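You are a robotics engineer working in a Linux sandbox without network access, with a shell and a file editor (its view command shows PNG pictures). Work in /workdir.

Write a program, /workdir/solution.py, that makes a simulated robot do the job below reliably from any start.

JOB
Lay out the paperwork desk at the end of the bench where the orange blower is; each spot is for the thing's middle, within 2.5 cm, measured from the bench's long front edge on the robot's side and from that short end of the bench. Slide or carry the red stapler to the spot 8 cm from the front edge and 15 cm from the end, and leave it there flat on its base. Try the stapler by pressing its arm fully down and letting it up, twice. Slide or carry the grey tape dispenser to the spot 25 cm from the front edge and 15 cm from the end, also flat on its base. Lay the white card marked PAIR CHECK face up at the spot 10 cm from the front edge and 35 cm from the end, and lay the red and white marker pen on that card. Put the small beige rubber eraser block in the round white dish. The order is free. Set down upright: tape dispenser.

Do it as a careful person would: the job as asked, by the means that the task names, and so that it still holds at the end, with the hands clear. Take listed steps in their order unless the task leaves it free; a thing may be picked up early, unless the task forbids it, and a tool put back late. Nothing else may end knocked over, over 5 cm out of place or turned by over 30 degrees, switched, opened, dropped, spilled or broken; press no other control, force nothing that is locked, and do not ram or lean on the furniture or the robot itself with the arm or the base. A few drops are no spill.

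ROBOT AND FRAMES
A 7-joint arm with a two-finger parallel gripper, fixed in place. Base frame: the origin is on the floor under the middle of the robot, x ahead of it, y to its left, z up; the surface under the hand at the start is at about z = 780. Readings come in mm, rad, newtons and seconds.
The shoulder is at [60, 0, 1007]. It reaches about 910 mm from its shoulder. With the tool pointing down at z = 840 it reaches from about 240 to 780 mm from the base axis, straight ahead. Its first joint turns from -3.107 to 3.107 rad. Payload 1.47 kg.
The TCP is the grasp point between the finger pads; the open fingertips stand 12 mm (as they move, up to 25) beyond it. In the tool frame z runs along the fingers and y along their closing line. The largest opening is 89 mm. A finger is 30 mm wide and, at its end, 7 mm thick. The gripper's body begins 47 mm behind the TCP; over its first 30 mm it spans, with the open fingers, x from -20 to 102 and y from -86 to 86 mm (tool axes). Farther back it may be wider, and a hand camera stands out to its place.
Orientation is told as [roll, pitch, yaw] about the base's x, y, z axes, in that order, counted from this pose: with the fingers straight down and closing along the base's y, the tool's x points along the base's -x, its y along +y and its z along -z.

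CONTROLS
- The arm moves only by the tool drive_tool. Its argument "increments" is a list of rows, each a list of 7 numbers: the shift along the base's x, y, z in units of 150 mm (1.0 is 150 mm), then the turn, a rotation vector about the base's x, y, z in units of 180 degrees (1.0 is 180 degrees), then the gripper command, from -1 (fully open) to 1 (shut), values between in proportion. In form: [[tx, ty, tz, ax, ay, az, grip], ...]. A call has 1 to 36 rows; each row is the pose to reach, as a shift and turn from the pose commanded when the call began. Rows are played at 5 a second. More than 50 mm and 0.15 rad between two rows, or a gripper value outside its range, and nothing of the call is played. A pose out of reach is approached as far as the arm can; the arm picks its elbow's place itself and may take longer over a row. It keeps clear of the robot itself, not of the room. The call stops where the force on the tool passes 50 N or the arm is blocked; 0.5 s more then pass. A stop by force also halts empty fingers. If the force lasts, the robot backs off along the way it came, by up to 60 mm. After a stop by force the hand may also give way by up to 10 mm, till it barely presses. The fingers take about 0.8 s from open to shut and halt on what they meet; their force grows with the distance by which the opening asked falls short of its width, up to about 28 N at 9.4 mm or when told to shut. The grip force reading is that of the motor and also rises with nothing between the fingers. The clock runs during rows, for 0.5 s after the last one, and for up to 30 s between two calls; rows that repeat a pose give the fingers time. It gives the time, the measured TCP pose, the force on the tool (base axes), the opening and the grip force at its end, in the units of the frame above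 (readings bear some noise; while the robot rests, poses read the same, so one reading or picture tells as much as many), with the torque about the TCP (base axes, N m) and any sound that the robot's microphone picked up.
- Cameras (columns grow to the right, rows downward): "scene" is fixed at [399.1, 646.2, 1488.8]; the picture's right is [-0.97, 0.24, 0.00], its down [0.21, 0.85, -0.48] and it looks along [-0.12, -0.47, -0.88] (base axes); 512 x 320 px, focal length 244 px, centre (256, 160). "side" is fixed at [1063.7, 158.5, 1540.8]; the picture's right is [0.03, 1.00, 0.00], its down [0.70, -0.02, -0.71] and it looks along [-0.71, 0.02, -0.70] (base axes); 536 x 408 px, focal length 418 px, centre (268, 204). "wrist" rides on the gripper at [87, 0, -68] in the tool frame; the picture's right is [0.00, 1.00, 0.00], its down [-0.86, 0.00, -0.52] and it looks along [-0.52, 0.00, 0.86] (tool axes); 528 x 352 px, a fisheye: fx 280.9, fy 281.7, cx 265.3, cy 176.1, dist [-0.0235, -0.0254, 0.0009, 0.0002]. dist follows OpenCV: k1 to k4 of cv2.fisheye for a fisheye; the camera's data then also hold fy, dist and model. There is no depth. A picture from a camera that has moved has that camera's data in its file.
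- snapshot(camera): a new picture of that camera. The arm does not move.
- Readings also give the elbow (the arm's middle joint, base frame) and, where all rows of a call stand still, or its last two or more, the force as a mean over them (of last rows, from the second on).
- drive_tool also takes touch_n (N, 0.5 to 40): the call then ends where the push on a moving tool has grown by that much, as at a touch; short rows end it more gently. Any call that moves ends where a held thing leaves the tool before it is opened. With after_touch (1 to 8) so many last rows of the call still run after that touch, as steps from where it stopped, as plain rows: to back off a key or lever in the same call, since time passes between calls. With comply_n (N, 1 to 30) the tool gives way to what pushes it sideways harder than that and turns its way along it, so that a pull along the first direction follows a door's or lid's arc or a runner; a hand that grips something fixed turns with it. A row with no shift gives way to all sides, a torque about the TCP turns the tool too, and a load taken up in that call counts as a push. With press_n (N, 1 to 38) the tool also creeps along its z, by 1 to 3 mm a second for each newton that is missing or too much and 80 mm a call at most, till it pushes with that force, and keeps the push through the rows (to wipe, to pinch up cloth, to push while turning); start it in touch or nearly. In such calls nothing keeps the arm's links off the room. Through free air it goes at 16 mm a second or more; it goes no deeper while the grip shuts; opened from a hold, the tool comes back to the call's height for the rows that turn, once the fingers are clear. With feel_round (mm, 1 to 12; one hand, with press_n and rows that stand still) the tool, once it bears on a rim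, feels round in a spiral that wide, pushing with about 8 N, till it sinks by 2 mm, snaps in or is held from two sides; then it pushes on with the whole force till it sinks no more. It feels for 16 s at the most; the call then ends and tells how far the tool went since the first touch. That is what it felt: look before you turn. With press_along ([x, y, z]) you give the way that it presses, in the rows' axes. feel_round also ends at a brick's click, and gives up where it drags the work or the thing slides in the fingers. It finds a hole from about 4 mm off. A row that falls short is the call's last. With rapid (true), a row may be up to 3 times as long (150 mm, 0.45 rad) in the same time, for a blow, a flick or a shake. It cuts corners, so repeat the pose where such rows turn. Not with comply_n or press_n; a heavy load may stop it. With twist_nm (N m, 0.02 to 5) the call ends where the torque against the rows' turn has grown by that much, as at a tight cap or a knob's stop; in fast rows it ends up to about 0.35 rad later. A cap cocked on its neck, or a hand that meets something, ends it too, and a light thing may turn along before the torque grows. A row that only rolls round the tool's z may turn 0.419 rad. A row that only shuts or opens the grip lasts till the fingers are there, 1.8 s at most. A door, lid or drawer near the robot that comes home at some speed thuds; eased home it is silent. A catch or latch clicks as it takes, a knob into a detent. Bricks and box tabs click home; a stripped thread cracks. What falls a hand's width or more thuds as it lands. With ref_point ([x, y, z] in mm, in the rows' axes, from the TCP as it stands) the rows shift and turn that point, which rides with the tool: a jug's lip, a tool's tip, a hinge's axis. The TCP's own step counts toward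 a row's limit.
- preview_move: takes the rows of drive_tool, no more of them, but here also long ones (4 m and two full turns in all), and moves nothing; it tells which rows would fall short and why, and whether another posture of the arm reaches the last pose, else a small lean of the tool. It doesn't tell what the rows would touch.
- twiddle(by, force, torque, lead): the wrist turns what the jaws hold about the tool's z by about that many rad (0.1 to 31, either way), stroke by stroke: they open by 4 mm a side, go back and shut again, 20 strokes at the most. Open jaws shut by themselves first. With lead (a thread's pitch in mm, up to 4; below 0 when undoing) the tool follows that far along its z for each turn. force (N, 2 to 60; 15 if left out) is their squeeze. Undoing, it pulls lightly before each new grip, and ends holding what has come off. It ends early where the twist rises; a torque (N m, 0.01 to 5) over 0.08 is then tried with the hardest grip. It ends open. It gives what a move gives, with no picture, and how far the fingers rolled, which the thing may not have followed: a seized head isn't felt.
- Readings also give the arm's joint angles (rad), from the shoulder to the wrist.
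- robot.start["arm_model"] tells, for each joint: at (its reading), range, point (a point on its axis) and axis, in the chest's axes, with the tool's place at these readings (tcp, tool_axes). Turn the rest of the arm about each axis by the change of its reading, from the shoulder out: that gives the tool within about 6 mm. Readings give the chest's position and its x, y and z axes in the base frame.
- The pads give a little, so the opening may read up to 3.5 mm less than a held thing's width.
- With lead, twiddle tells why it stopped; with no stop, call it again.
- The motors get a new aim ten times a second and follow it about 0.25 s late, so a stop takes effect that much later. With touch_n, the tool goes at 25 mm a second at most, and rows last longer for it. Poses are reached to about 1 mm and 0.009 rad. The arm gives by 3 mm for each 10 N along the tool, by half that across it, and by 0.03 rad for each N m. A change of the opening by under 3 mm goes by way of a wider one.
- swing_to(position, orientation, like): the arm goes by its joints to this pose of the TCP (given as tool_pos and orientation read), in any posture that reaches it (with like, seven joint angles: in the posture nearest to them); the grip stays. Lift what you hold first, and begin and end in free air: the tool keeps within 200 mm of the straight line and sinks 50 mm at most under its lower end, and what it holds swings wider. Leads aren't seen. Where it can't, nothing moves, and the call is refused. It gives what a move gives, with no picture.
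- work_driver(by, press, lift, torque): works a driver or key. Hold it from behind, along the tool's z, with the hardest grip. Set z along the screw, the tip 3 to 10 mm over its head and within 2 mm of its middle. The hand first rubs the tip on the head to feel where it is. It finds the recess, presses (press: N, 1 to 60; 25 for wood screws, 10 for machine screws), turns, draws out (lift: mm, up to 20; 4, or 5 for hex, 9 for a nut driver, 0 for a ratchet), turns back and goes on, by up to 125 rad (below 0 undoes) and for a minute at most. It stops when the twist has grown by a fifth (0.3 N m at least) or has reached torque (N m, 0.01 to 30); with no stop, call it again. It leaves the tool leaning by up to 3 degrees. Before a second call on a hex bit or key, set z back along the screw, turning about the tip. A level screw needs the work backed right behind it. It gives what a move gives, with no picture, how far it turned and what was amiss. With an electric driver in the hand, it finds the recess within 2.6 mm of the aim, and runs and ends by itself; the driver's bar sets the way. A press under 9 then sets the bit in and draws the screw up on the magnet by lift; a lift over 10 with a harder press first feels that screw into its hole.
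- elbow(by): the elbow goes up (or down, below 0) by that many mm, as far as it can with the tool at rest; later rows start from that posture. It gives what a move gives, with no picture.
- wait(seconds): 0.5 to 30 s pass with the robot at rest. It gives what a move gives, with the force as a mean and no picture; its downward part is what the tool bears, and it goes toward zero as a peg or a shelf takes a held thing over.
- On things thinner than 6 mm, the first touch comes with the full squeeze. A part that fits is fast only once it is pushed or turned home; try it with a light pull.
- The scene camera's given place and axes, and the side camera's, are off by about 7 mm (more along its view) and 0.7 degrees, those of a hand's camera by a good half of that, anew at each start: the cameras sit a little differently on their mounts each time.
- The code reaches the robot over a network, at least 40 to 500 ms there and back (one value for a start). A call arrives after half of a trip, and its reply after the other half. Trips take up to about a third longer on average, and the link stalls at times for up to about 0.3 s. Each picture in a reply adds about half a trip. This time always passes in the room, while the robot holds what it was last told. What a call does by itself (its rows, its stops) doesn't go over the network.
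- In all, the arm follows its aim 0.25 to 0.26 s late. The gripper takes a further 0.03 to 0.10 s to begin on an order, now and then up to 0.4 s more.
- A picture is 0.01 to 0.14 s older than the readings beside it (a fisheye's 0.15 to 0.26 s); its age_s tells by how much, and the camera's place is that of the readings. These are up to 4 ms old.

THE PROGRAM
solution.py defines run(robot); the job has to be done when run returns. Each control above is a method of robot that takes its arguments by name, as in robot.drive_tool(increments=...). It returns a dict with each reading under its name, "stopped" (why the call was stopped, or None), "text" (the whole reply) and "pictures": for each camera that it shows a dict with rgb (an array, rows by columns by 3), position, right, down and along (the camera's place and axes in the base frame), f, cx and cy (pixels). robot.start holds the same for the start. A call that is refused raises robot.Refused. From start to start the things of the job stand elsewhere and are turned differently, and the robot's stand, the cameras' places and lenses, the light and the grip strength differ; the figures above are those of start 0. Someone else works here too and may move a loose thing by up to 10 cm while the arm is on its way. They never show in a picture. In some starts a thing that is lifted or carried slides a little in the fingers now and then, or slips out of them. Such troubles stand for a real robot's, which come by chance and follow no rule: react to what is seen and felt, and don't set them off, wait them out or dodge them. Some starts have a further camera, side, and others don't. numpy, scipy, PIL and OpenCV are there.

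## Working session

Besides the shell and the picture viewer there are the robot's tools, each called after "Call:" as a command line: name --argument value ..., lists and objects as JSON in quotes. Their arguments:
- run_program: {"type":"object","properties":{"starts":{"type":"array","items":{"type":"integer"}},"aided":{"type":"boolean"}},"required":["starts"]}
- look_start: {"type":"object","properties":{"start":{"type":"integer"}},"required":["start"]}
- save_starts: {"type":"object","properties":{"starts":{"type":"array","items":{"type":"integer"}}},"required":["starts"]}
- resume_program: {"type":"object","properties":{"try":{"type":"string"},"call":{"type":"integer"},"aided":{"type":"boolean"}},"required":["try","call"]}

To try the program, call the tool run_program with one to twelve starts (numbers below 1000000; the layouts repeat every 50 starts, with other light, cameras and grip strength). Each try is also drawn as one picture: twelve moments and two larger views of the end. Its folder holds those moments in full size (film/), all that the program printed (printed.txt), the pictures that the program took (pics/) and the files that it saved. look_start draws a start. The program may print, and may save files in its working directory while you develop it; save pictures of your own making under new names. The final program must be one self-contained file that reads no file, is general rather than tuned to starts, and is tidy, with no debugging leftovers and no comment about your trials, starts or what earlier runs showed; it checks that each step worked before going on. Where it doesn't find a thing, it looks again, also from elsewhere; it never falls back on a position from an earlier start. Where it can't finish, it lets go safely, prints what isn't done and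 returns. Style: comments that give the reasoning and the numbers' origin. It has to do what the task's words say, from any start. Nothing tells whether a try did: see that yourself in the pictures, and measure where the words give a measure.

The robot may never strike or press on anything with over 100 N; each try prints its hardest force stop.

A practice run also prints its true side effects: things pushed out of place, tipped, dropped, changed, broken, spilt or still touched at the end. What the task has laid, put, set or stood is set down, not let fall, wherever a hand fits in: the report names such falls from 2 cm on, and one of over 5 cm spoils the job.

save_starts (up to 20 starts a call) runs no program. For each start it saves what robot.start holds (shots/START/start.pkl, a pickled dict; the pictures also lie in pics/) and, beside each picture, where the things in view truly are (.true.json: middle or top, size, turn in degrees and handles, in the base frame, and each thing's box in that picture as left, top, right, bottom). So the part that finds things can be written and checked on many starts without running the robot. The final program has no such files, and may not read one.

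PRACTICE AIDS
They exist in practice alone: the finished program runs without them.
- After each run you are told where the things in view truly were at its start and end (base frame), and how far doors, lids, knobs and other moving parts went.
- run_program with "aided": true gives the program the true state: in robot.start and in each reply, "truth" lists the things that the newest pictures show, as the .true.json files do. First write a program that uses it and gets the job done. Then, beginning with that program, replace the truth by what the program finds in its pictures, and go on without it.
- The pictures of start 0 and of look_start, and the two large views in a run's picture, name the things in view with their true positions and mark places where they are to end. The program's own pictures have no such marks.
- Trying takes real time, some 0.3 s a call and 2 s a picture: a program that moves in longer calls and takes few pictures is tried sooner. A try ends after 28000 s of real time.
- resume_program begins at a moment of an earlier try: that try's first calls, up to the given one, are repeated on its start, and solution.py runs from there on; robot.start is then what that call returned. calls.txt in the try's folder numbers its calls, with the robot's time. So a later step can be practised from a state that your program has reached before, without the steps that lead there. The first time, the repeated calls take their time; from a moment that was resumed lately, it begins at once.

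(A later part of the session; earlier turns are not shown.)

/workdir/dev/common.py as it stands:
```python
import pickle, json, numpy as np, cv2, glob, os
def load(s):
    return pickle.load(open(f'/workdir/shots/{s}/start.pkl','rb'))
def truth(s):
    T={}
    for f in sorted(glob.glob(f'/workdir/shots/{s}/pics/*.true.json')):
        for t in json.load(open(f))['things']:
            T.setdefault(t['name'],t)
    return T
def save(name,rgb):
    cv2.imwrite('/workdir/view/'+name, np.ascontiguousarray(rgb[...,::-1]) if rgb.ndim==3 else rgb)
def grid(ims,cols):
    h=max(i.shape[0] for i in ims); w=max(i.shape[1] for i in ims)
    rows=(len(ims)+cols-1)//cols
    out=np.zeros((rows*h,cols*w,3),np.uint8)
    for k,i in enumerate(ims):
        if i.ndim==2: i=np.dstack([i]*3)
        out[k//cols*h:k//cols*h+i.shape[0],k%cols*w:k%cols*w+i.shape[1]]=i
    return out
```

```bash
cd /workdir
cp solution.py dev/survey_prog.py
cat > dev/data.py <<'E'
from common import *
def logs(pat='008_start*'):
    out={}
    for d in sorted(glob.glob('/workdir/runs/'+pat)):
        if os.path.exists(d+'/log.pkl'):
            out[d.split('/')[-1]]=pickle.load(open(d+'/log.pkl','rb'))
    return out
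def merged_truth(L):
    T={}
    for o in L:
        for t in o.get('truth',[]): T[t['name']]=t
    if 'dipping dish' not in T and 'dip dish' in T: T['dipping dish']=dict(centre=T['dip dish']['top'],yaw=0)
    return T
E
cd dev; python3 -c "
from data import *
D=logs()
ims=[]
for k,L in D.items():
    ims.append(L[1]['pictures']['wrist']['rgb'])
L=D['008_start17']
ims+=[L[i]['pictures']['wrist']['rgb'] for i in (0,2,3,4,5,6,7,11,12)]
save('a.png',cv2.resize(grid(ims,4),None,fx=.75,fy=.75,interpolation=cv2.INTER_AREA))
T=merged_truth(L)
b=np.array(T['bench end']['top'][:2]); U=np.array([1,-1])/2**.5; V=np.array([1,1])/2**.5;C=b-240*U-170*V
for n,t in T.items():
    c=np.array(t.get('centre',t.get('top')));print(n,np.round([(c[:2]-C)@U,(c[:2]-C)@V,c[2]-780]),t.get('size'),t.get('yaw'),t.get('foot_top_z'))
"
```

```text
stapler [491.  53.  16.] [150.0, 38.0, 32.0] -45.0 [780.0, 812.0]
bench end [240. 170.   0.] [400.0, 310.0] -45.0 None
stapler arm [492.  53.  41.] None None None
tape dispenser [736. 226.  36.] [150.0, 58.0, 72.0] -45.0 [780.0, 852.0]
check card [570. 195.   1.] [127.0, 76.0, 2.0] -45.0 [780.0, 782.0]
marker pen [343. 243.   9.] [135.0, 20.0, 18.0] 143.0 [780.0, 798.0]
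crepe eraser [231. 350.   8.] [56.0, 40.0, 16.0] -45.0 [780.0, 796.0]
dip dish [127. 310.   8.] [58.0, 58.0] 23.0 None
dipping dish [127. 310.  23.] [90.0, 88.0, 46.0] 23.0 [780.0, 826.0]
heat dial [115. 438.  60.] None None None
short end of the ankle strap [529. 311.  86.] None None None
parcel scale tare button [420. 315.  19.] None None None
ankle strap [562. 348.  63.] None None None
parcel scale [365. 400.   9.] [170.0, 220.0, 18.0] -45.0 [780.0, 798.0]
silver left shoe ankle chain [569. 369.  47.] None None None
left party shoe [536. 412.  54.] [76.0, 247.0, 108.0] -41.0 [780.0, 888.0]
silver right shoe ankle chain [603. 369.  47.] None None None
right party shoe [635. 413.  54.] [76.0, 247.0, 108.0] -48.0 [780.0, 888.0]
lid of the unlabelled shoe box [795. 431.  70.] [182.0, 295.0, 36.0] -44.0 [832.0, 868.0]
blower head [151. 528. 165.] None None None
blower switch [191. 440.  56.] None None None
hot-air blower [151. 495.  92.] [170.0, 190.0, 185.0] -45.0 [780.0, 965.0]
hot-air blower cord [288. 632.  10.] None None None
```

View /workdir/view/a.png

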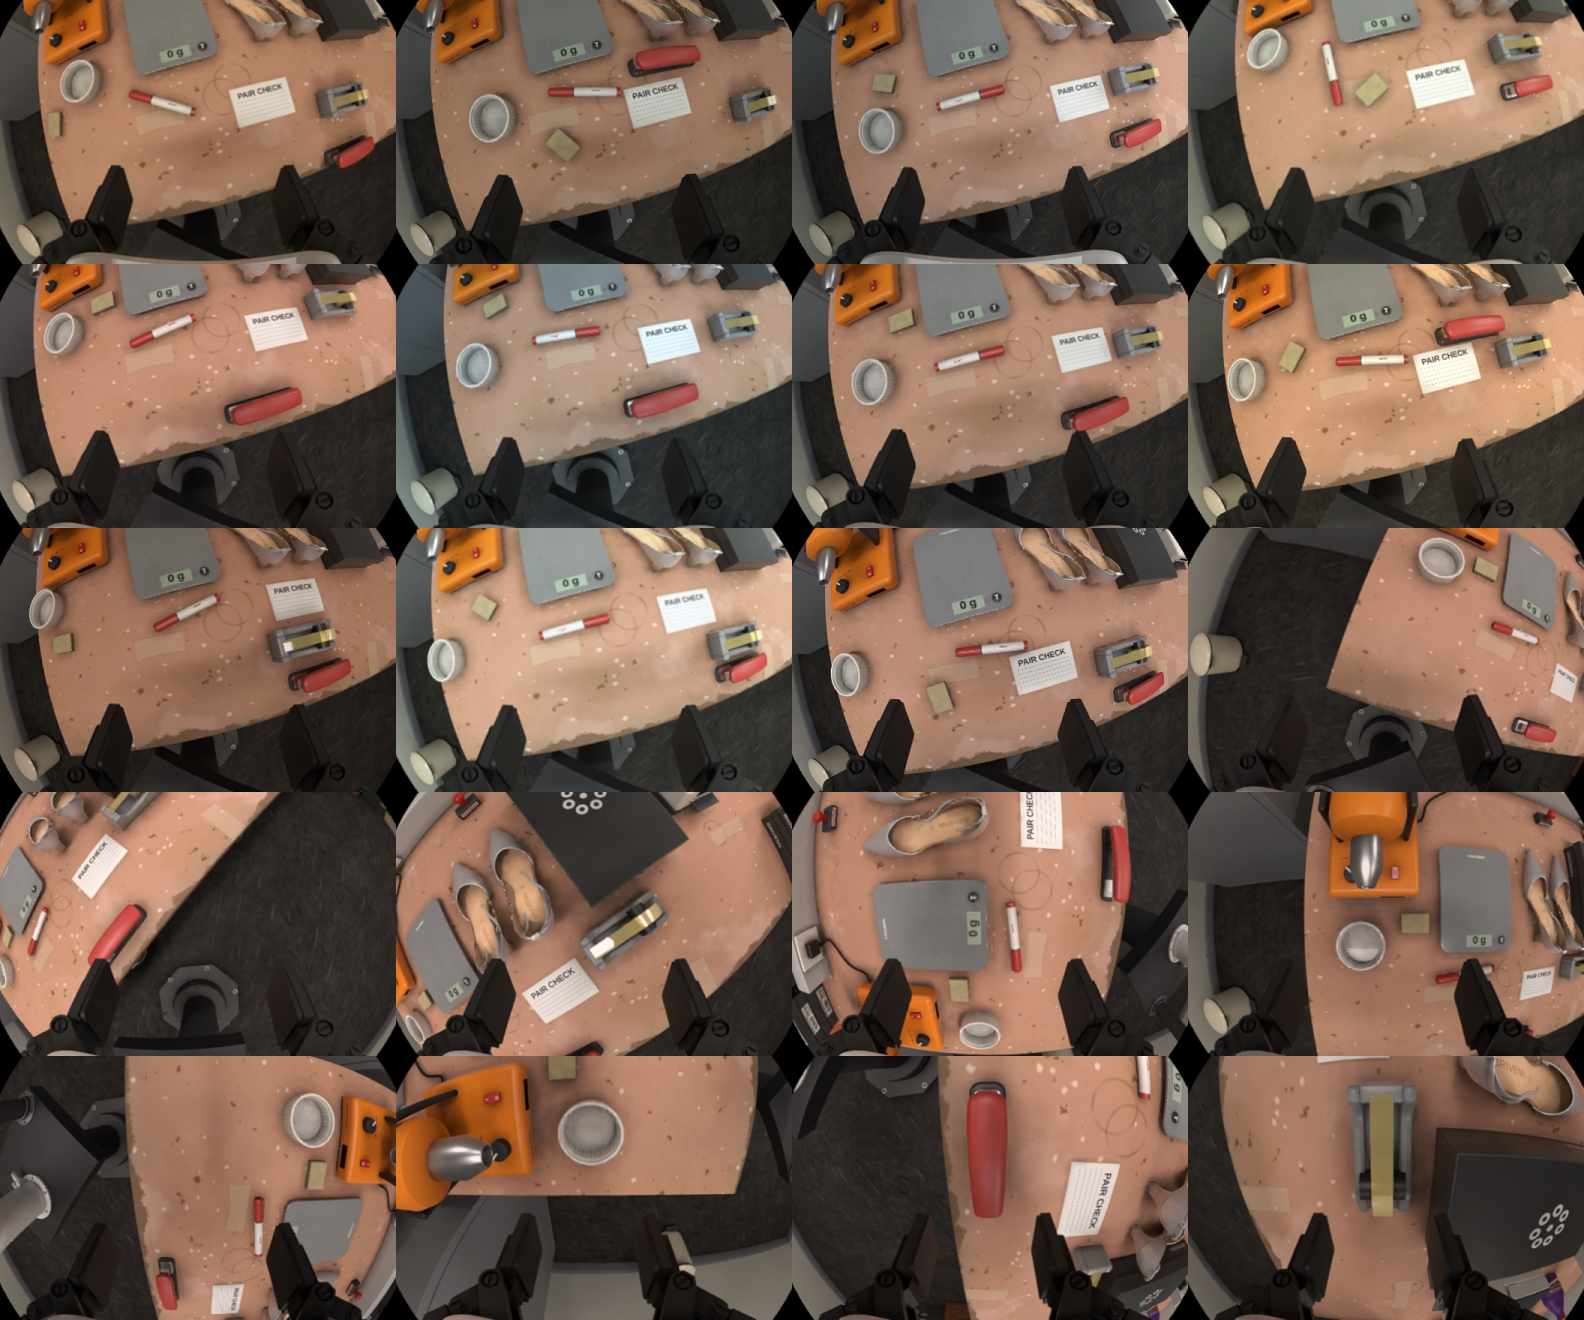

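```bash
cd /workdir/dev; cat > col.py <<'E'
from data import *
np.set_printoptions(suppress=True,linewidth=220,precision=2)
def proj(p,P):
    A=np.array([p['right'],p['down'],p['along']]); q=(P-p['position'])@A.T
    r=np.hypot(q[...,0],q[...,1]); th=np.arctan2(r,q[...,2]); k=p['dist']
    d=th*(1+k[0]*th**2+k[1]*th**4+k[2]*th**6+k[3]*th**8)/np.maximum(r,1e-9)
    return np.stack([p['f']*d*q[...,0]+p['cx'],p['fy']*d*q[...,1]+p['cy']],-1)
def samp(p,t,xs,ys,z):
    a=np.radians(t['yaw']);X,Y=np.meshgrid(np.linspace(*xs,12),np.linspace(*ys,6));X=X.ravel();Y=Y.ravel()
    P=np.c_[t['centre'][0]+X*np.cos(a)-Y*np.sin(a),t['centre'][1]+X*np.sin(a)+Y*np.cos(a),X*0+780+z]
    uv=np.round(proj(p,P)).astype(int)
    ok=(uv[:,0]>0)&(uv[:,0]<528)&(uv[:,1]>0)&(uv[:,1]<230)
    if ok.sum()<10: return None
    return np.median(p['rgb'][uv[ok,1],uv[ok,0]].astype(float),0)
F=lambda c: np.array([np.log(c[1]),np.log(c[0]/c[1]),np.log(c[1]/c[2])])
if __name__=='__main__':
  D=logs(); D['0']=pickle.load(open('../runs/003_start0/log.pkl','rb'))
  for k,L in D.items():
    T=merged_truth(L); print(k,end=' ')
    if k=='0': continue
    p=L[1]['pictures']['wrist']
    b=dict(centre=T['bench end']['top'],yaw=-45)
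    tb=samp(p,b,(-150,200),(-120,-40),0); print(tb,F(tb)[1:],end=' | ')
    for nm,n,xs,ys,z in (('card','check card',(-55,55),(-30,0),2),('era','crepe eraser',(-20,20),(-12,12),16),('red','stapler',(-50,50),(-8,8),50),('tape','tape dispenser',(-50,0),(-5,5),60),('grey','tape dispenser',(-60,60),(20,24),38),('dish','dipping dish',(-20,20),(-20,20),8)):
        p=[o for o in L if o['tag']==n][0]['pictures']['wrist']
        c=samp(p,T[n],xs,ys,z)
        print(nm,F(c)-F(tb) if c is not None else None,end=' ')
    print()
E
python3 col.py
```

```text
008_start104 [155. 112.  86.] [0.32 0.26] | card [ 0.53 -0.26 -0.17] era [-0.09 -0.18  0.1 ] red [-0.64  0.59 -0.12] tape [ 0.09 -0.19  0.25] grey [-0.4  -0.27 -0.15] dish [ 0.12 -0.24 -0.15] 
008_start11 [141.  109.5  87. ] [0.25 0.23] | card [ 0.49 -0.25 -0.18] era [-0.02 -0.15  0.07] red [-0.63  0.53 -0.15] tape [ 0.1  -0.17  0.22] grey [-0.31 -0.25 -0.19] dish [ 0.01 -0.23 -0.16] 
008_start119 [157. 122. 101.] [0.25 0.19] | card [ 0.49 -0.27 -0.18] era [ 0.1  -0.18  0.09] red [-0.5   0.49 -0.15] tape [ 0.08 -0.19  0.22] grey [-0.17 -0.26 -0.16] dish [ 0.06 -0.25 -0.14] 
008_start162 [192. 154. 121.] [0.22 0.24] | card [ 0.43 -0.23 -0.18] era [ 0.   -0.16  0.1 ] red [-0.52  0.47 -0.14] tape [ 0.   -0.16  0.22] grey [-0.25 -0.24 -0.18] dish [ 0.02 -0.22 -0.16] 
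008_start17 [186. 138. 111.] [0.3  0.22] | card [ 0.3  -0.24 -0.18] era [-0.03 -0.16  0.1 ] red [-0.78  0.51 -0.15] tape [-0.18 -0.15  0.22] grey [-0.74 -0.14 -0.19] dish [-0.05 -0.21 -0.15] 
008_start20 [169.5 144.5 124. ] [0.16 0.15] | card [ 0.34 -0.25 -0.17] era [-0.11 -0.15  0.1 ] red [-0.83  0.49 -0.15] tape [ 0.01 -0.16  0.21] grey [-0.35 -0.25 -0.16] dish [-0.15 -0.23 -0.15] 
008_start214 [159. 123. 101.] [0.26 0.2 ] | card [ 0.36 -0.26 -0.18] era [ 0.14 -0.18  0.08] red [-0.65  0.5  -0.14] tape [ 0.06 -0.18  0.23] grey [-0.35 -0.25 -0.14] dish [ 0.13 -0.24 -0.16] 
008_start51 [197.5 148.  112.5] [0.29 0.27] | card [ 0.41 -0.24 -0.18] era [-0.07 -0.16  0.09] red [-0.63  0.47 -0.14] tape [-0.08 -0.17  0.21] grey [-0.52 -0.06 -0.13] dish [-0.28 -0.22 -0.14] 
008_start65 [145. 104.  80.] [0.33 0.26] | card [ 0.37 -0.26 -0.2 ] era [-0.06 -0.16  0.07] red [-0.84  0.62 -0.16] tape [ 0.02 -0.18  0.21] grey [-0.8  -0.21 -0.16] dish [ 0.13 -0.24 -0.18] 
008_start71 [190.5 152.5 127. ] [0.22 0.18] | card [ 0.47 -0.25 -0.17] era [ 0.13 -0.17  0.08] red [-0.5   0.5  -0.13] tape [ 0.09 -0.17  0.22] grey [-0.29 -0.27 -0.15] dish [-0.07 -0.23 -0.11] 
008_start9 Traceback (most recent call last):
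  File "/workdir/dev/col.py", line 23, in <module>
    tb=samp(p,b,(-150,200),(-120,-40),0); print(tb,F(tb)[1:],end=' | ')
                                                   ~^^^^
  File "/workdir/dev/col.py", line 15, in <lambda>
    F=lambda c: np.array([np.log(c[1]),np.log(c[0]/c[1]),np.log(c[1]/c[2])])
                                 ~^^^
TypeError: 'NoneType' object is not subscriptable
```

```bash
cd /workdir/dev; cat > v1.py <<'E'
"""Lays out the paperwork desk: stapler, tape dispenser, card, pen and eraser.

Everything is found with the wrist camera. Lengths are in mm, angles in degrees
and places in the base frame unless a comment says otherwise.
"""
from dataclasses import dataclass, replace
from itertools import combinations, product

import cv2
import numpy as np
from scipy import ndimage
from scipy.optimize import least_squares
from scipy.spatial.transform import Rotation

# ------------------------------------------------------------------ geometry

BENCH_Z = 780.0                       # as told; the survey measures it again
TOOL_DOWN = np.diag([-1.0, 1.0, -1.0])
CAMERA_IN_TOOL = np.array([87.0, 0.0, -68.0])
FULL_OPENING = 88.7


def unit(angle):
    return np.array([np.cos(np.radians(angle)), np.sin(np.radians(angle))])


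def heading(vector):
    return float(np.degrees(np.arctan2(vector[1], vector[0])))


def turn_z(angle):
    c, s = unit(angle)
    return np.array([[c, -s, 0.0], [s, c, 0.0], [0.0, 0.0, 1.0]])


def tool_axes(yaw, tilt=0.0):
    """Tool turned by yaw and leant about its closing line; at a tilt of 30 the
    camera looks straight down."""
    return Rotation.from_euler("ZY", [yaw, tilt], degrees=True).as_matrix() @ TOOL_DOWN


def box(xs, ys, zs):
    return np.array(list(product(xs, ys, zs)), float)


def tip_length(opening):
    """How far the fingertips stand beyond the TCP: they ride on 55 mm links,
    from the told 12 mm when open to 25 mm half shut."""
    return np.sqrt(55.0 ** 2 - (opening / 2 - 9.0) ** 2) - 29.5


def finger_boxes(opening):
    """Pads, finger roots and links as (x, y, z) spans in the tool frame."""
    y, tip = opening / 2, tip_length(opening)
    one = [((-15, 15), (y, y + 7.5), (tip - 37, tip)),
           ((-15, 15), (y, y + 20), (tip - 50, tip - 37)),
           ((-17, 17), (y, y + 33), (tip - 66, tip - 50)),
           ((-20, 20), (20, y + 42), (-85, tip - 66))]
    return one + [(xs, (-ys[1], -ys[0]), zs) for xs, ys, zs in one]


# ------------------------------------------------------------------ pictures

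# Colours as (log R/G, log G/B) less the same of the bench top, which takes out
# the lamp's strength and the camera's colour cast. Measured on the things.
COLOURS = {"bench": (0.0, 0.0), "grey": (-0.25, -0.17), "beige": (-0.16, 0.09),
           "tape": (-0.17, 0.22), "red": (0.50, -0.14), "orange": (0.40, 0.80)}


class Picture:
    """A wrist picture with its fisheye geometry and its colour classes."""

    def __init__(self, data, opening, mount):
        self.data = data
        self.mount = mount            # shared: the camera's shift and turn on its bracket
        self.told_axes = np.array([data["right"], data["down"], data["along"]], float)
        self.focal = np.array([data["f"], data["fy"]], float)
        self.centre = np.array([data["cx"], data["cy"]], float)
        self.remount()
        self.valid = self._unobstructed(opening)
        self._classify()

    def remount(self, mount=None):
        mount = self.mount if mount is None else mount
        self.origin = self.data["position"] + mount[:3] @ self.told_axes
        self.axes = Rotation.from_rotvec(mount[3:]).as_matrix() @ self.told_axes

    def _lens(self, q):
        r = np.hypot(q[..., 0], q[..., 1]) + 1e-9
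        angle = np.minimum(np.arctan2(r, q[..., 2]), 1.45)    # the lens model folds beyond
        k1, k2, k3, k4 = self.data["dist"]
        t = angle * angle
        bent = angle * (1 + t * (k1 + t * (k2 + t * (k3 + t * k4))))
        return q[..., :2] * (bent / r)[..., None] * self.focal + self.centre

    def pixels(self, points):
        return self._lens((points - self.origin) @ self.axes.T)

    def on_plane(self, pixels, z):
        """Where the rays of these pixels meet the level plane at z."""
        flat = (np.asarray(pixels, float).reshape(-1, 1, 2) - self.centre) / self.focal
        flat = cv2.fisheye.undistortPoints(flat, np.eye(3), np.array(self.data["dist"], float))
        rays = np.c_[flat[:, 0], np.ones(len(flat))] @ self.axes
        along = (z - self.origin[2]) / np.minimum(rays[:, 2], -1e-3)
        return self.origin[:2] + rays[:, :2] * along[:, None]

    @staticmethod
    def sample(layer, pixels):
        """Reads a layer at a 2-D array of pixels; 0 outside the picture."""
        return cv2.remap(layer, pixels.astype(np.float32), None, cv2.INTER_LINEAR)

    def _unobstructed(self, opening):
        """1 where the room shows: inside the fisheye's circle, beside the fingers."""
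        rows, cols = self.data["rgb"].shape[:2]
        valid = np.zeros((rows, cols), np.uint8)
        cv2.circle(valid, tuple(int(c) for c in self.centre), 262, 1, -1)
        valid[-20:] = 0               # the gripper's body shows along the lower edge
        camera_in_tool = np.array([[0, 1, 0], [-0.856, 0, -0.517], [-0.517, 0, 0.856]])
        for spans in finger_boxes(opening):
            # 5 mm more all round, since the camera sits about 4 mm off its told place.
            corners = box(*[(low - 5, high + 5) for low, high in spans])
            outline = self._lens((corners - CAMERA_IN_TOOL) @ camera_in_tool.T)
            cv2.fillConvexPoly(valid, cv2.convexHull(outline.astype(np.int32)), 0)
        return valid.astype(np.float32)

    def _classify(self):
        # The 4 grey levels added keep the grain of dark pixels from looking like colour.
        logs = np.log(cv2.GaussianBlur(self.data["rgb"].astype(np.float32), (0, 0), 0.7) + 4)
        chroma = logs[..., :2] - logs[..., 1:]
        # The bench top is the commonest mildly warm colour in any picture of it.
        warm = ((np.abs(chroma - 0.24) < 0.18).all(-1) & (logs[..., 1] > np.log(60))
                & (self.valid > 0))
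        bench = np.array([0.25, 0.21])
        for radius in (0.2, 0.08, 0.05, 0.04):
            near = warm & (np.linalg.norm(chroma - bench, axis=-1) < radius)
            if near.any():
                bench = np.median(chroma[near], axis=0)
        self.chroma = (chroma - bench).astype(np.float32)
        self.light = logs[..., 1] - (np.median(logs[..., 1][near]) if near.any() else 0.0)
        far = {name: np.linalg.norm(self.chroma - np.float32(colour), axis=-1)
               for name, colour in COLOURS.items()}
        self.far = far
E
cat > t1.py <<'E'
from data import *
from v1 import *
D=logs(); ims=[]
pal={'bench':(200,140,110),'grey':(128,128,128),'beige':(0,200,0),'tape':(255,255,0),'red':(255,0,0),'orange':(0,0,255)}
for k,i in (('71',1),('71',3),('20',4),('65',1),('65',12),('104',7),('17',12),('162',8),('214',9)):
    o=D['008_start'+k][i]; p=Picture(o['pictures']['wrist'],o['at']['gripper_width'],np.zeros(6))
    lab=np.argmin([p.far[n] for n in pal],0); c=np.array(list(pal.values()),np.uint8)[lab]
    c[p.valid==0]//=3
    r=p.data['rgb'].copy(); r[p.valid==0,2]=120
    ims+=[r,c]
save('a.png',cv2.resize(grid(ims,4),None,fx=.8,fy=.8,interpolation=cv2.INTER_AREA))
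E
python3 t1.py
```

```text
(no output)
```

View /workdir/view/a.png

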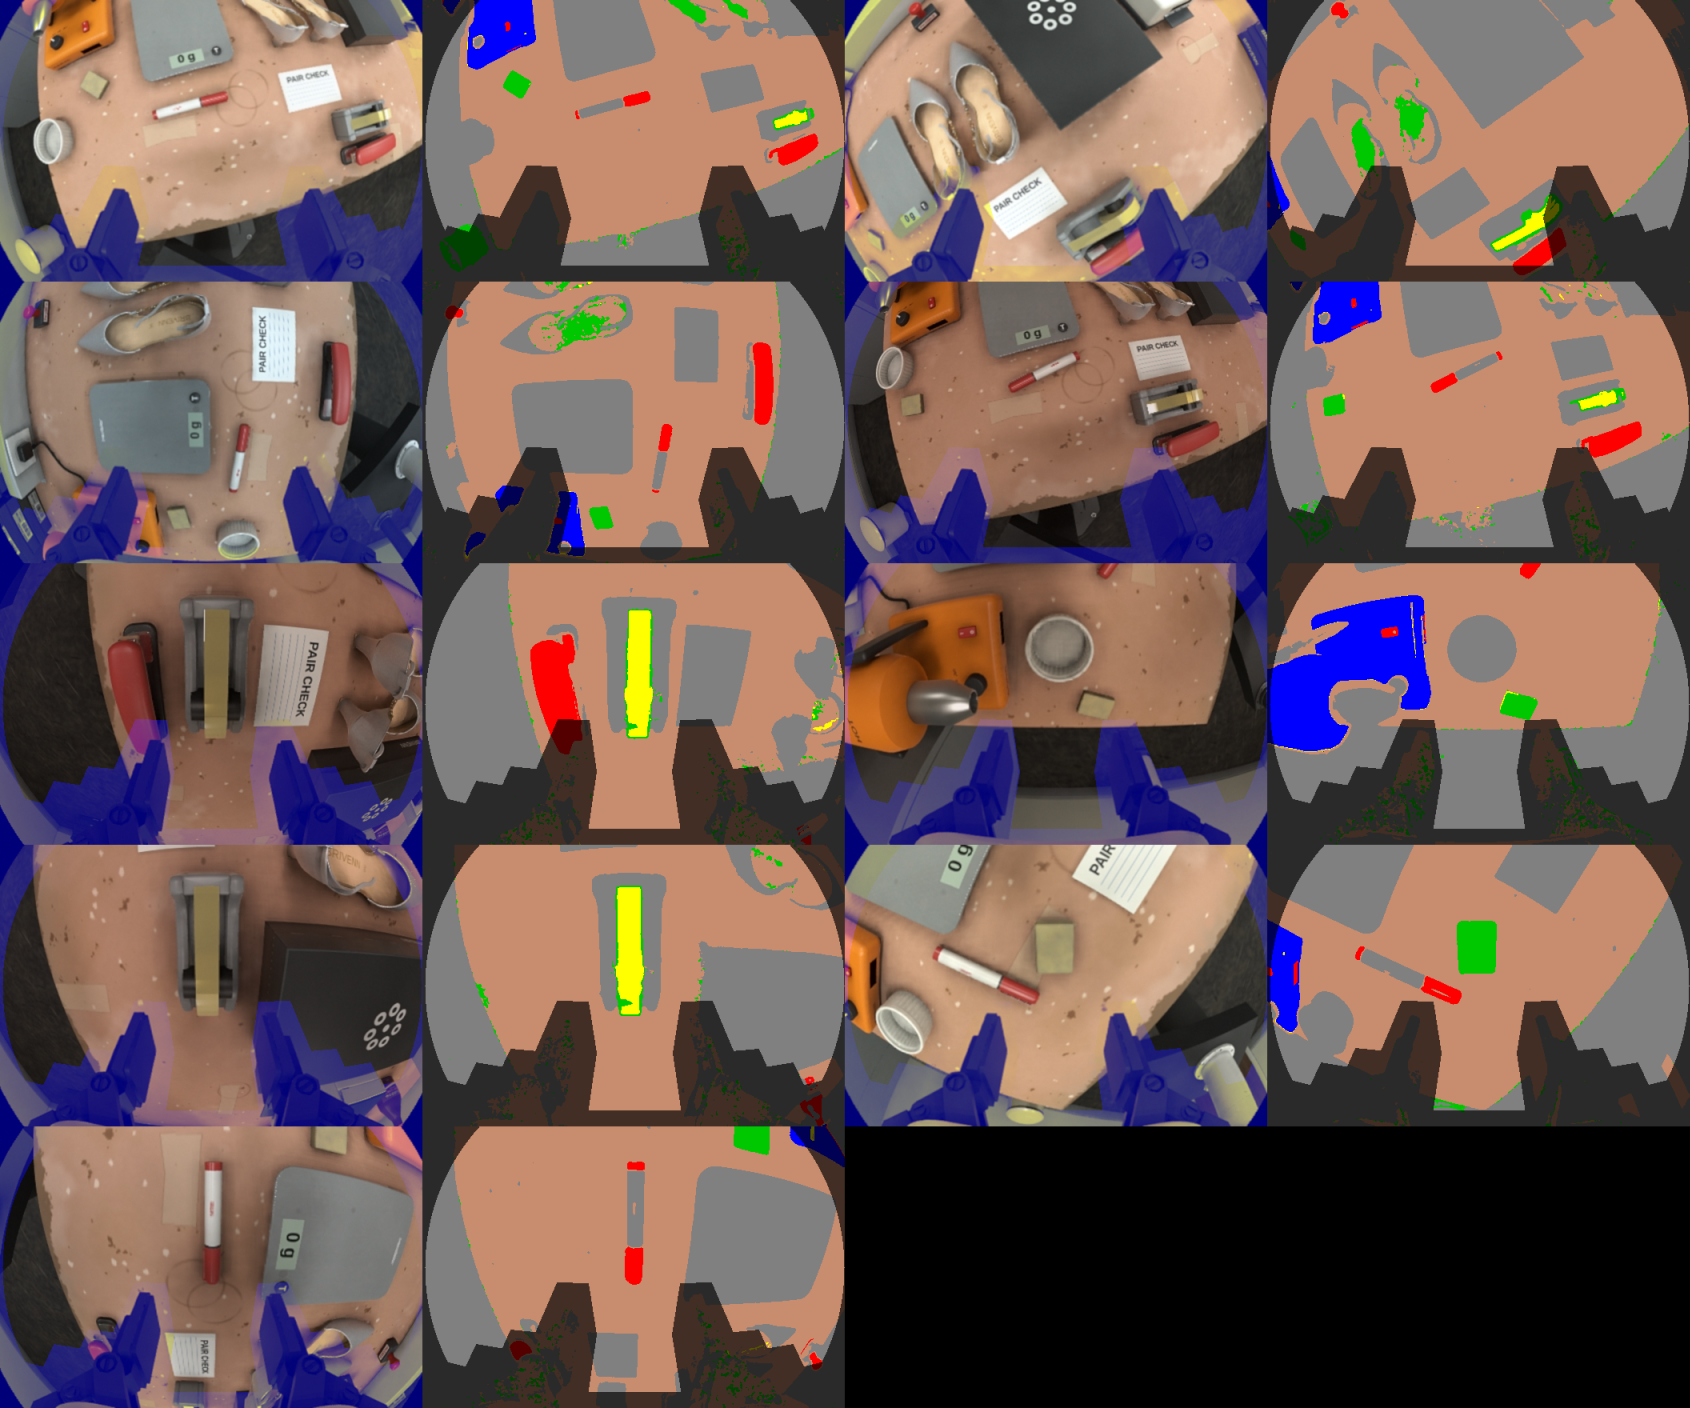

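```bash
cd /workdir/dev; python3 - <<'E'
s=open('v1.py').read()
s=s[:s.index("        self.chroma = (chroma - bench)")]
s+='''        chroma = (chroma - bench).astype(np.float32)
        light = logs[..., 1] - (np.median(logs[..., 1][near]) if near.any() else 0.0)
        far = {name: np.linalg.norm(chroma - np.float32(colour), axis=-1)
               for name, colour in COLOURS.items()}

        def nearer(*names):
            """0 to 1, and 0.5 where another colour is as near as one of these."""
            own = np.min([far[n] for n in names], axis=0)
            other = np.min([far[n] for n in far if n not in names], axis=0)
            return np.clip(0.5 + (other - own) / 0.16, 0, 1)

        def brighter(level):
            return np.clip(0.5 + (light - level) / 0.3, 0, 1)

        # The floor, the shoe box and the stapler's base are under half as bright as
        # the bench; white things in shade are still two thirds as bright.
        lit = brighter(-0.9)
        layers = {
            "bench": nearer("bench") * lit,
            "red": nearer("red"),
            "orange": nearer("orange"),
            "beige": nearer("beige", "tape") * lit,
            "tape": nearer("tape") * lit,
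            "grey": nearer("grey", "beige", "tape"),
            "white": nearer("grey") * brighter(-0.55),
            "paper": nearer("grey") * brighter(0.0),
        }
        self.layers = {name: (layer * self.valid).astype(np.float32)
                       for name, layer in layers.items()}
        # Grey upright faces mirror the bench's colour, so "surely bare bench" asks for
        # a close match; gaps as small as the top's flecks are filled again.
        bare = (far["bench"] < 0.075) & (light > -0.55) & (self.valid > 0)
        gaps, _ = ndimage.label(~bare)
        bare |= np.bincount(gaps.ravel())[gaps] < 60
        self.layers["bare"] = ndimage.binary_opening(bare, iterations=2).astype(np.float32)
        self.layers["grain"] = (logs[..., 1] - cv2.GaussianBlur(logs[..., 1], (0, 0), 4))


class Grid:
    """A level raster over all that the arm can reach; rows run along y."""

    def __init__(self, step, low=(-150.0, -450.0), high=(950.0, 850.0)):
        self.step, self.low = step, np.array(low, float)
        self.xy = np.stack(np.meshgrid(*[np.arange(a, b, step) for a, b in zip(low, high)]), -1)

    def pixels(self, picture, z):
        return picture.pixels(np.dstack([self.xy, np.full(self.xy.shape[:2], z)]))

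    def view(self, picture, layer, z):
        """A layer of the picture as if seen from straight above, true for level z."""
        return picture.sample(layer, self.grid_pixels(picture, z))

    def places(self, cells):
        return self.low + np.asarray(cells, float) * self.step

    def read(self, layer, xy):
        cells = np.rint((xy - self.low) / self.step).astype(int)
        rows, cols = layer.shape
        return layer[np.clip(cells[..., 1], 0, rows - 1), np.clip(cells[..., 0], 0, cols - 1)]


def match_flecks(pictures, z):
    """Pairs of pixels, in two pictures each, that show the same fleck of the bench top."""
    grid = Grid(1.5)
    half, reach = 10, 10              # cells: 3 cm patches, sought within the mount's error
    plans = []
    for picture in pictures:
        pixels = grid.pixels(picture, z)
        slant = np.linalg.norm(grid.xy - picture.origin[:2], axis=-1) / (picture.origin[2] - z)
        bench = (picture.sample(picture.layers["bench"], pixels) > 0.3) & (slant < 0.9)
        clear = cv2.erode(bench.astype(np.uint8), np.ones((2 * half + 5,) * 2, np.uint8),
                          borderValue=0)
        plans.append((picture.sample(picture.layers["grain"], pixels), clear))
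    matches = []
    for i, j in combinations(range(len(pictures)), 2):
        (one, clear_one), (two, clear_two) = plans[i], plans[j]
        flecks = cv2.goodFeaturesToTrack(one, 40, 0.05, 12, mask=clear_one & clear_two)
        pairs = []
        for col, row in ([] if flecks is None else flecks[:, 0].astype(int)):
            wide = half + reach
            if min(col, row) < wide or row + wide >= one.shape[0] or col + wide >= one.shape[1]:
                continue
            fit = cv2.matchTemplate(two[row - wide:row + wide + 1, col - wide:col + wide + 1],
                                    one[row - half:row + half + 1, col - half:col + half + 1],
                                    cv2.TM_CCOEFF_NORMED)
            _, best, _, (x, y) = cv2.minMaxLoc(fit)
            if best > 0.75 and 0 < x < 2 * reach and 0 < y < 2 * reach:
                shift = [x + peak(fit[y, x - 1:x + 2]) - reach, y + peak(fit[y - 1:y + 2, x]) - reach]
                pairs.append([(col, row), (col + shift[0], row + shift[1])])
        if pairs:
            points = np.dstack([grid.places(pairs), np.full((len(pairs), 2), z)])
            matches.append((pictures[i], pictures[i].pixels(points[:, 0]),
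                            pictures[j], pictures[j].pixels(points[:, 1])))
    return matches


def peak(three):
    """Offset of the top of the parabola through three samples."""
    return 0.5 * (three[0] - three[2]) / min(three[0] - 2 * three[1] + three[2], -1e-9)


def calibrate(pictures, mount):
    """Finds how the camera really sits, and the bench's height, by making the flecks
    of the bench top coincide between differently turned views. Returns that height."""
    matches = match_flecks(pictures, BENCH_Z)
    told_error = np.array([4.0, 4.0, 4.0, 0.007, 0.007, 0.007, 3.0])

    def misfit(x):
        for picture in pictures:
            picture.remount(x[:6])
        apart = [(a.on_plane(in_a, BENCH_Z + x[6]) - b.on_plane(in_b, BENCH_Z + x[6])).ravel()
                 for a, in_a, b, in_b in matches]
        return np.concatenate(apart + [x / told_error])

    fit = least_squares(misfit, np.zeros(7), x_scale=told_error, loss="soft_l1", f_scale=0.7)
    mount[:] = fit.x[:6]
    for picture in pictures:
        picture.remount()
    calibrate.info=(len(fit.fun)//2, np.median(np.abs(fit.fun)))
    return BENCH_Z + fit.x[6]
'''
s=s.replace('''    def view(self, picture, layer, z):
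        """A layer of the picture as if seen from straight above, true for level z."""
        return picture.sample(layer, self.grid_pixels(picture, z))

''','')
open('v1.py','w').write(s)
E
cat > t2.py <<'E'
from data import *
from v1 import *
import time
np.set_printoptions(suppress=True,linewidth=220,precision=2)
D=logs(); ims=[]; cal={}
for k,L in D.items():
    m=np.zeros(6); t=time.time()
    P=[Picture(o['pictures']['wrist'],o['at']['gripper_width'],m) for o in L[:7]]
    z=calibrate(P,m); cal[k]=(m,z)
    print(k,m[:3],np.degrees(m[3:]),round(z,2),calibrate.info,round(time.time()-t,1))
    if k[9:] in('71','17','65'):
        g=Grid(4.0)
        H=np.zeros(g.xy.shape[:2])
        for h in np.arange(0,230,6.):
            free=np.zeros(H.shape,bool); seen=np.zeros(H.shape)
            for p in P:
                px=g.pixels(p,z+h); free|=p.sample(p.layers['bare'],px)>0.5; seen+=p.sample(p.valid,px)
            H[(~free)&(H>=h-6)]=h+1
        ims.append(cv2.applyColorMap(np.clip(H*1.1,0,255).astype(np.uint8),cv2.COLORMAP_JET)[...,::-1])
        for i in (3,5):
            r=P[i].data['rgb'].copy(); r[P[i].layers['bare']==0,2]=255; ims.append(r)
        ims[-3]=cv2.resize(ims[-3],None,fx=1.6,fy=1.6,interpolation=cv2.INTER_NEAREST)
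pickle.dump(cal,open('cal.pkl','wb'))
save('a.png',grid(ims,3))
E
python3 t2.py
```

```text
008_start104 [-1.43  2.52 -6.28] [0.13 0.13 0.03] 779.51 (170, np.float64(0.3856545992469478)) 1.3
008_start11 [-0.13 -1.17  4.62] [ 0.23  0.02 -0.16] 779.41 (161, np.float64(0.15951527772074314)) 1.1
008_start119 [  0.51   0.82 -13.14] [ 0.07  0.22 -0.45] 779.32 (175, np.float64(0.26890035836891)) 1.1
008_start162 [ 2.01  1.98 -2.11] [ 0.11  0.02 -0.09] 779.79 (188, np.float64(0.15935596693469734)) 1.1
008_start17 [5.53 2.65 0.62] [ 0.22  0.13 -0.3 ] 780.48 (258, np.float64(0.16562500951960146)) 1.1
008_start20 [ 2.01 -2.32 -7.35] [ 0.22 -0.12  0.02] 779.23 (178, np.float64(0.21128393291081693)) 1.1
008_start214 [1.94 2.83 1.14] [ 0.19 -0.16  0.43] 779.5 (184, np.float64(0.18805160546992283)) 1.1
008_start51 [ 7.62 -1.2   0.06] [-0.11  0.14  0.  ] 779.17 (161, np.float64(0.16703056624536572)) 1.1
008_start65 [-3.43 -3.13  2.99] [0.52 0.2  0.41] 779.39 (192, np.float64(0.19539405837554114)) 1.1
008_start71 [-1.55 -1.77  1.04] [-0.15 -0.05  0.29] 780.04 (178, np.float64(0.14486267300901545)) 1.1
008_start9 [ 3.81  0.58 -0.85] [ 0.   -0.54 -0.18] 780.09 (166, np.float64(0.19516231507441262)) 1.1
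```

View /workdir/view/a.png

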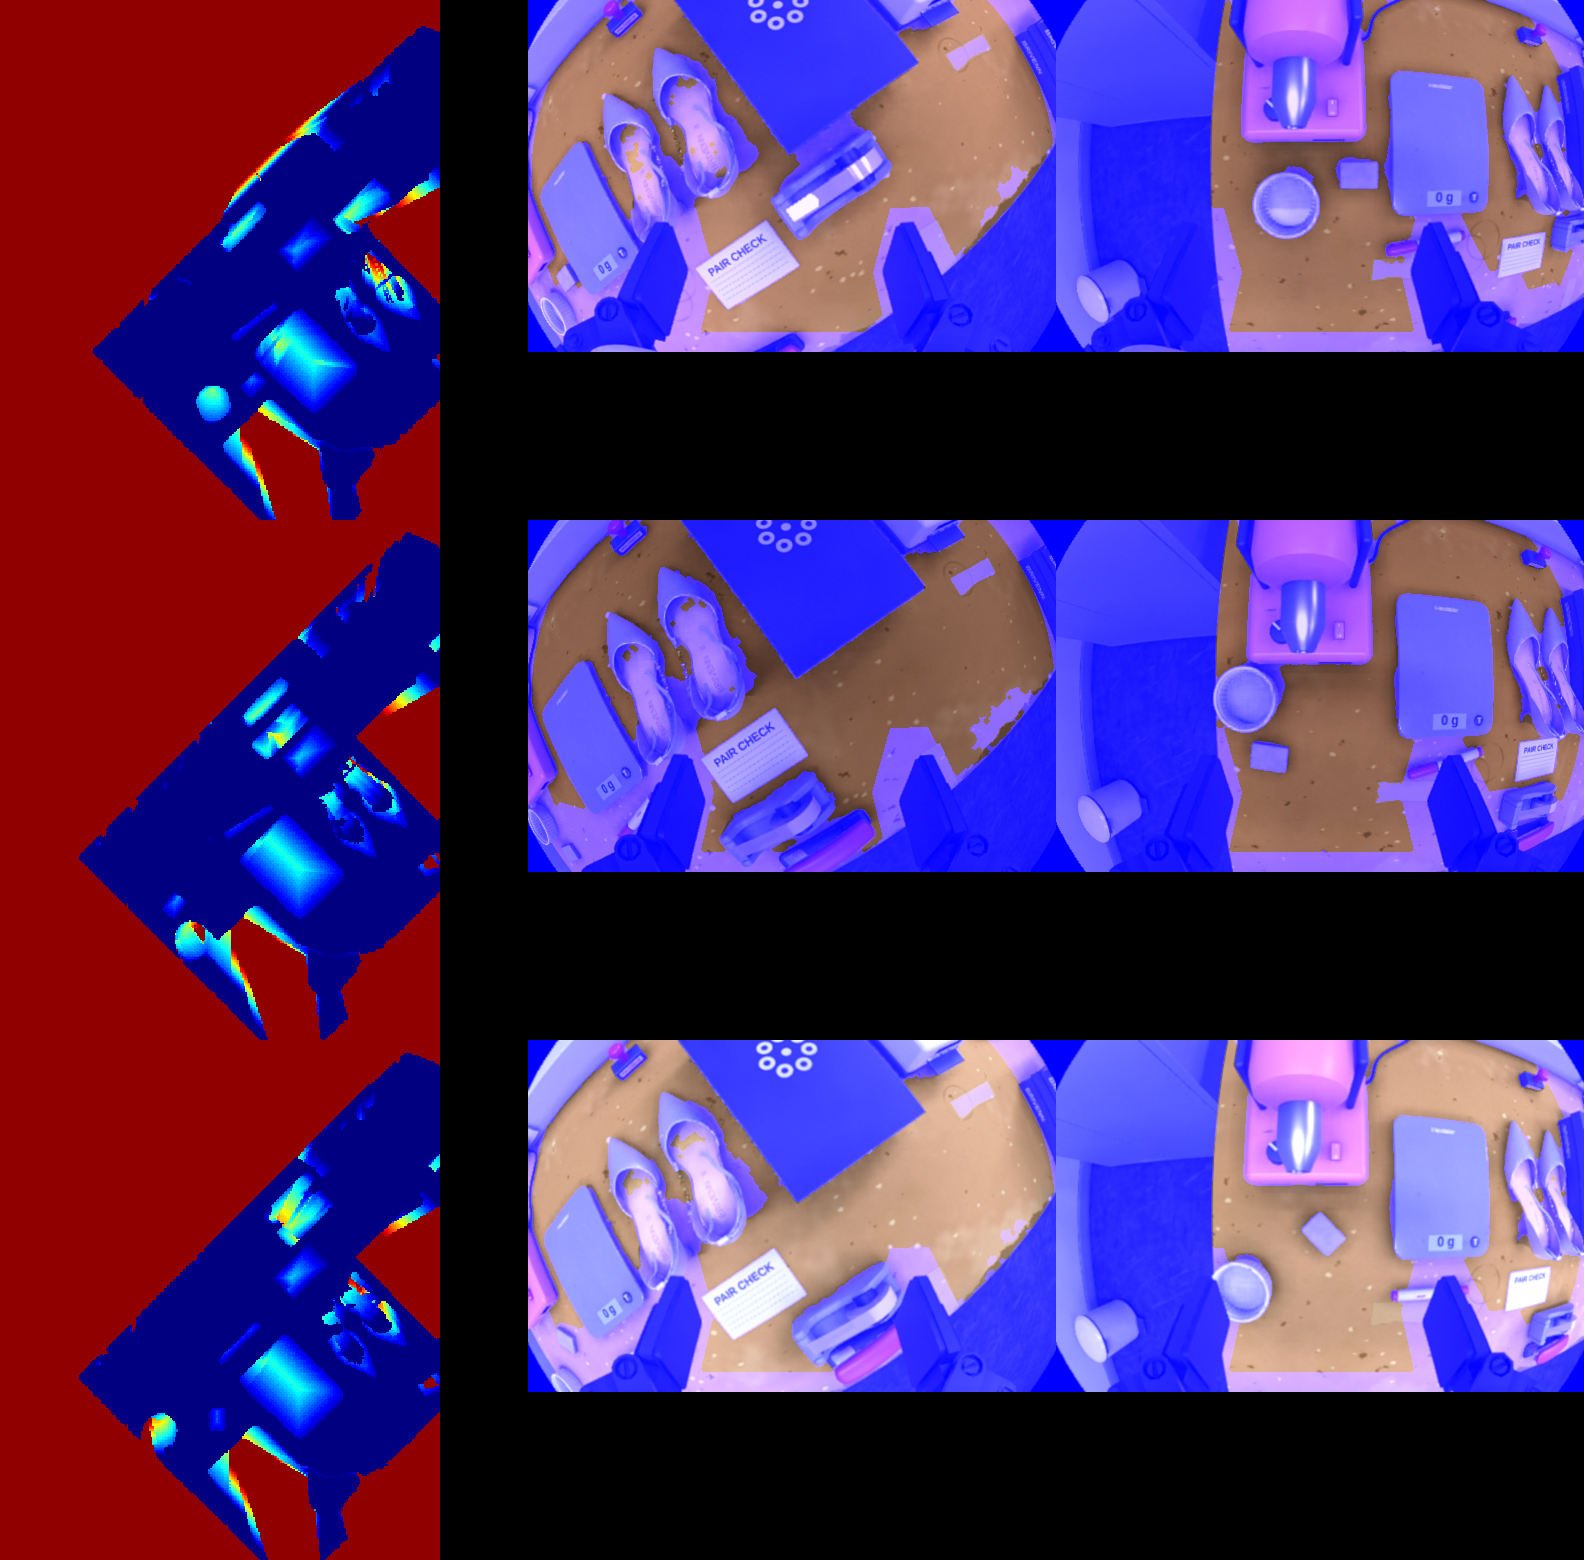

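```bash
cd /workdir/dev
cat > t3.py <<'E'
from data import *
from v1 import *
np.set_printoptions(suppress=True,linewidth=220,precision=2)
L=pickle.load(open('../runs/007_start0/log.pkl','rb')); m=np.zeros(6)
P=[Picture(o['pictures']['wrist'],o['at']['gripper_width'],m) for o in L]
z=calibrate(P[:8]+P[16:19],m); print(m,z,calibrate.info)
for p in P:p.remount()
ims=[]
def carve(name,idx,layer,X,Y,Z):
    t=[t for t in L[idx[0]]['truth'] if t['name']==name][0]
    g=np.stack(np.meshgrid(np.arange(-X,X,1.),np.arange(-Y,Y,1.),np.arange(0,Z,1.),indexing='ij'),-1)
    W=g.reshape(2*X,-1,3)@turn_z(t['yaw']).T+[*t['centre'][:2],780]
    occ=np.ones(W.shape[:2],bool)
    for i in idx:
        p=P[i]; px=p.pixels(W); lay=layer(p)
        occ&=(p.sample(lay,px)>0.5)|(p.sample(p.valid,px)<0.99)
    occ=occ.reshape(g.shape[:3])
    print(name)
    for x in range(0,2*X,6):
        s=occ[x]
        if s.any():
            yy,zz=np.nonzero(s); print(f'x{x-X}: y{yy.min()-Y}..{yy.max()-Y} z{zz.min()}..{zz.max()}',end=' | ')
    xs=np.nonzero(occ.any((1,2)))[0]; print('x range',xs.min()-X,xs.max()-X)
    im=np.zeros((200,200),np.uint8); im[:Z,:2*X]=occ.any(1).T[::-1]*255; im[90:90+2*Y,:2*X]=occ.sum(2).T*3
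    ims.append(cv2.resize(im,None,fx=2,fy=2,interpolation=cv2.INTER_NEAREST))
fill=lambda a:ndimage.binary_fill_holes(a).astype(np.float32)
carve('stapler',range(8),lambda p:fill(p.layers['red']>.5),90,30,80)
carve('tape dispenser',range(8,16),lambda p:fill(p.layers['bare']<.5),90,40,85)
carve('tape dispenser',range(8,16),lambda p:fill((p.layers['tape']>.4)|(p.data['rgb'].min(-1)>200)),90,40,85)
carve('marker pen',range(16,19),lambda p:fill(p.layers['red']>.5),90,20,30)
carve('dipping dish',range(22,25),lambda p:fill(p.layers['bare']<.5),54,54,60)
save('a.png',grid(ims,5))
# cabinet foot
D=logs(); cal=pickle.load(open('cal.pkl','rb')); k='008_start17'; o=D[k][5]; p=Picture(o['pictures']['wrist'],88,cal[k][0])
T=merged_truth(D[k]); b=np.array(T['bench end']['top'][:2]); U=np.array([1,-1])/2**.5; V=np.array([1,1])/2**.5;C=b-240*U-170*V
o=D[k][0]; p0=Picture(o['pictures']['wrist'],88,cal[k][0])
save('b.png',np.hstack([np.clip(x.data['rgb']*2.,0,255).astype(np.uint8) for x in (p,p0)]))
pickle.dump((p,p0,C),open('tmp.pkl','wb'))
E
python3 t3.py
```

```text
[ 1.56 -2.4  -7.59  0.   -0.01  0.  ] 779.7527717528508 (209, np.float64(0.18011139411328259))
stapler
x-66: y-10..8 z43..55 | x-60: y-15..15 z37..58 | x-54: y-16..15 z34..61 | x-48: y-17..16 z30..63 | x-42: y-18..16 z28..66 | x-36: y-18..17 z26..67 | x-30: y-19..17 z25..68 | x-24: y-19..17 z24..68 | x-18: y-20..17 z22..68 | x-12: y-20..17 z22..67 | x-6: y-20..18 z20..66 | x0: y-19..18 z21..67 | x6: y-19..17 z20..65 | x12: y-20..18 z18..65 | x18: y-19..18 z19..63 | x24: y-19..17 z17..62 | x30: y-19..18 z16..60 | x36: y-19..17 z16..57 | x42: y-18..17 z14..54 | x48: y-18..18 z12..51 | x54: y-17..17 z14..48 | x60: y-16..17 z15..45 | x66: y-15..16 z20..42 | x72: y-10..10 z27..39 | x range -68 74
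tape dispenser
x-90: y7..16 z0..3 | x-84: y9..18 z0..9 | x-72: y-29..28 z0..57 | x-66: y-30..29 z0..63 | x-60: y-31..31 z0..70 | x-54: y-32..32 z0..70 | x-48: y-33..32 z0..71 | x-42: y-33..31 z0..69 | x-36: y-33..31 z0..72 | x-30: y-33..31 z0..75 | x-24: y-33..32 z0..78 | x-18: y-34..31 z0..80 | x-12: y-34..31 z0..83 | x-6: y-33..32 z0..84 | x0: y-33..32 z0..84 | x6: y-34..32 z0..84 | x12: y-35..32 z0..84 | x18: y-35..32 z0..84 | x24: y-35..33 z0..84 | x30: y-34..33 z0..84 | x36: y-34..33 z0..80 | x42: y-33..33 z0..73 | x48: y-33..33 z0..66 | x54: y-32..33 z0..59 | x60: y-31..32 z0..52 | x66: y-30..30 z0..44 | x72: y-28..29 z0..30 | x range -90 77
tape dispenser
x-60: y-5..1 z55..57 | x-54: y-4..5 z56..59 | x-48: y-3..6 z58..62 | x-42: y-4..6 z58..63 | x-36: y3..6 z62..64 | x-30: y-4..7 z61..65 | x-24: y-6..7 z60..67 | x-18: y-7..6 z61..68 | x-12: y3..5 z66..67 | x-6: y-4..6 z65..69 | x0: y-9..7 z37..71 | x6: y-9..8 z41..72 | x12: y-7..9 z47..74 | x18: y-8..9 z60..70 | x24: y-8..-2 z60..67 | x36: y1..8 z51..57 | x48: y-6..8 z42..53 | x54: y-6..8 z38..54 | x range -63 58
marker pen
x-66: y-7..10 z0..19 | x24: y-7..7 z9..29 | x30: y-8..9 z4..29 | x36: y-9..10 z0..29 | x42: y-8..10 z0..29 | x48: y-8..10 z0..29 | x54: y-9..10 z0..25 | x60: y-8..10 z0..21 | x66: y-6..10 z0..17 | x range -70 70
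dipping dish
x-54: y-54..53 z0..59 | x-48: y-54..53 z0..59 | x-42: y-54..53 z0..59 | x-36: y-54..53 z0..59 | x-30: y-54..53 z0..59 | x-24: y-39..53 z0..59 | x-18: y-42..53 z0..59 | x-12: y-45..53 z0..59 | x-6: y-47..50 z0..59 | x0: y-49..51 z0..59 | x6: y-51..49 z0..59 | x12: y-47..48 z0..59 | x18: y-46..48 z0..59 | x24: y-45..46 z0..59 | x30: y-44..44 z0..59 | x36: y-43..36 z0..59 | x42: y-38..18 z0..59 | x48: y-35..0 z36..59 | x range -54 51
```

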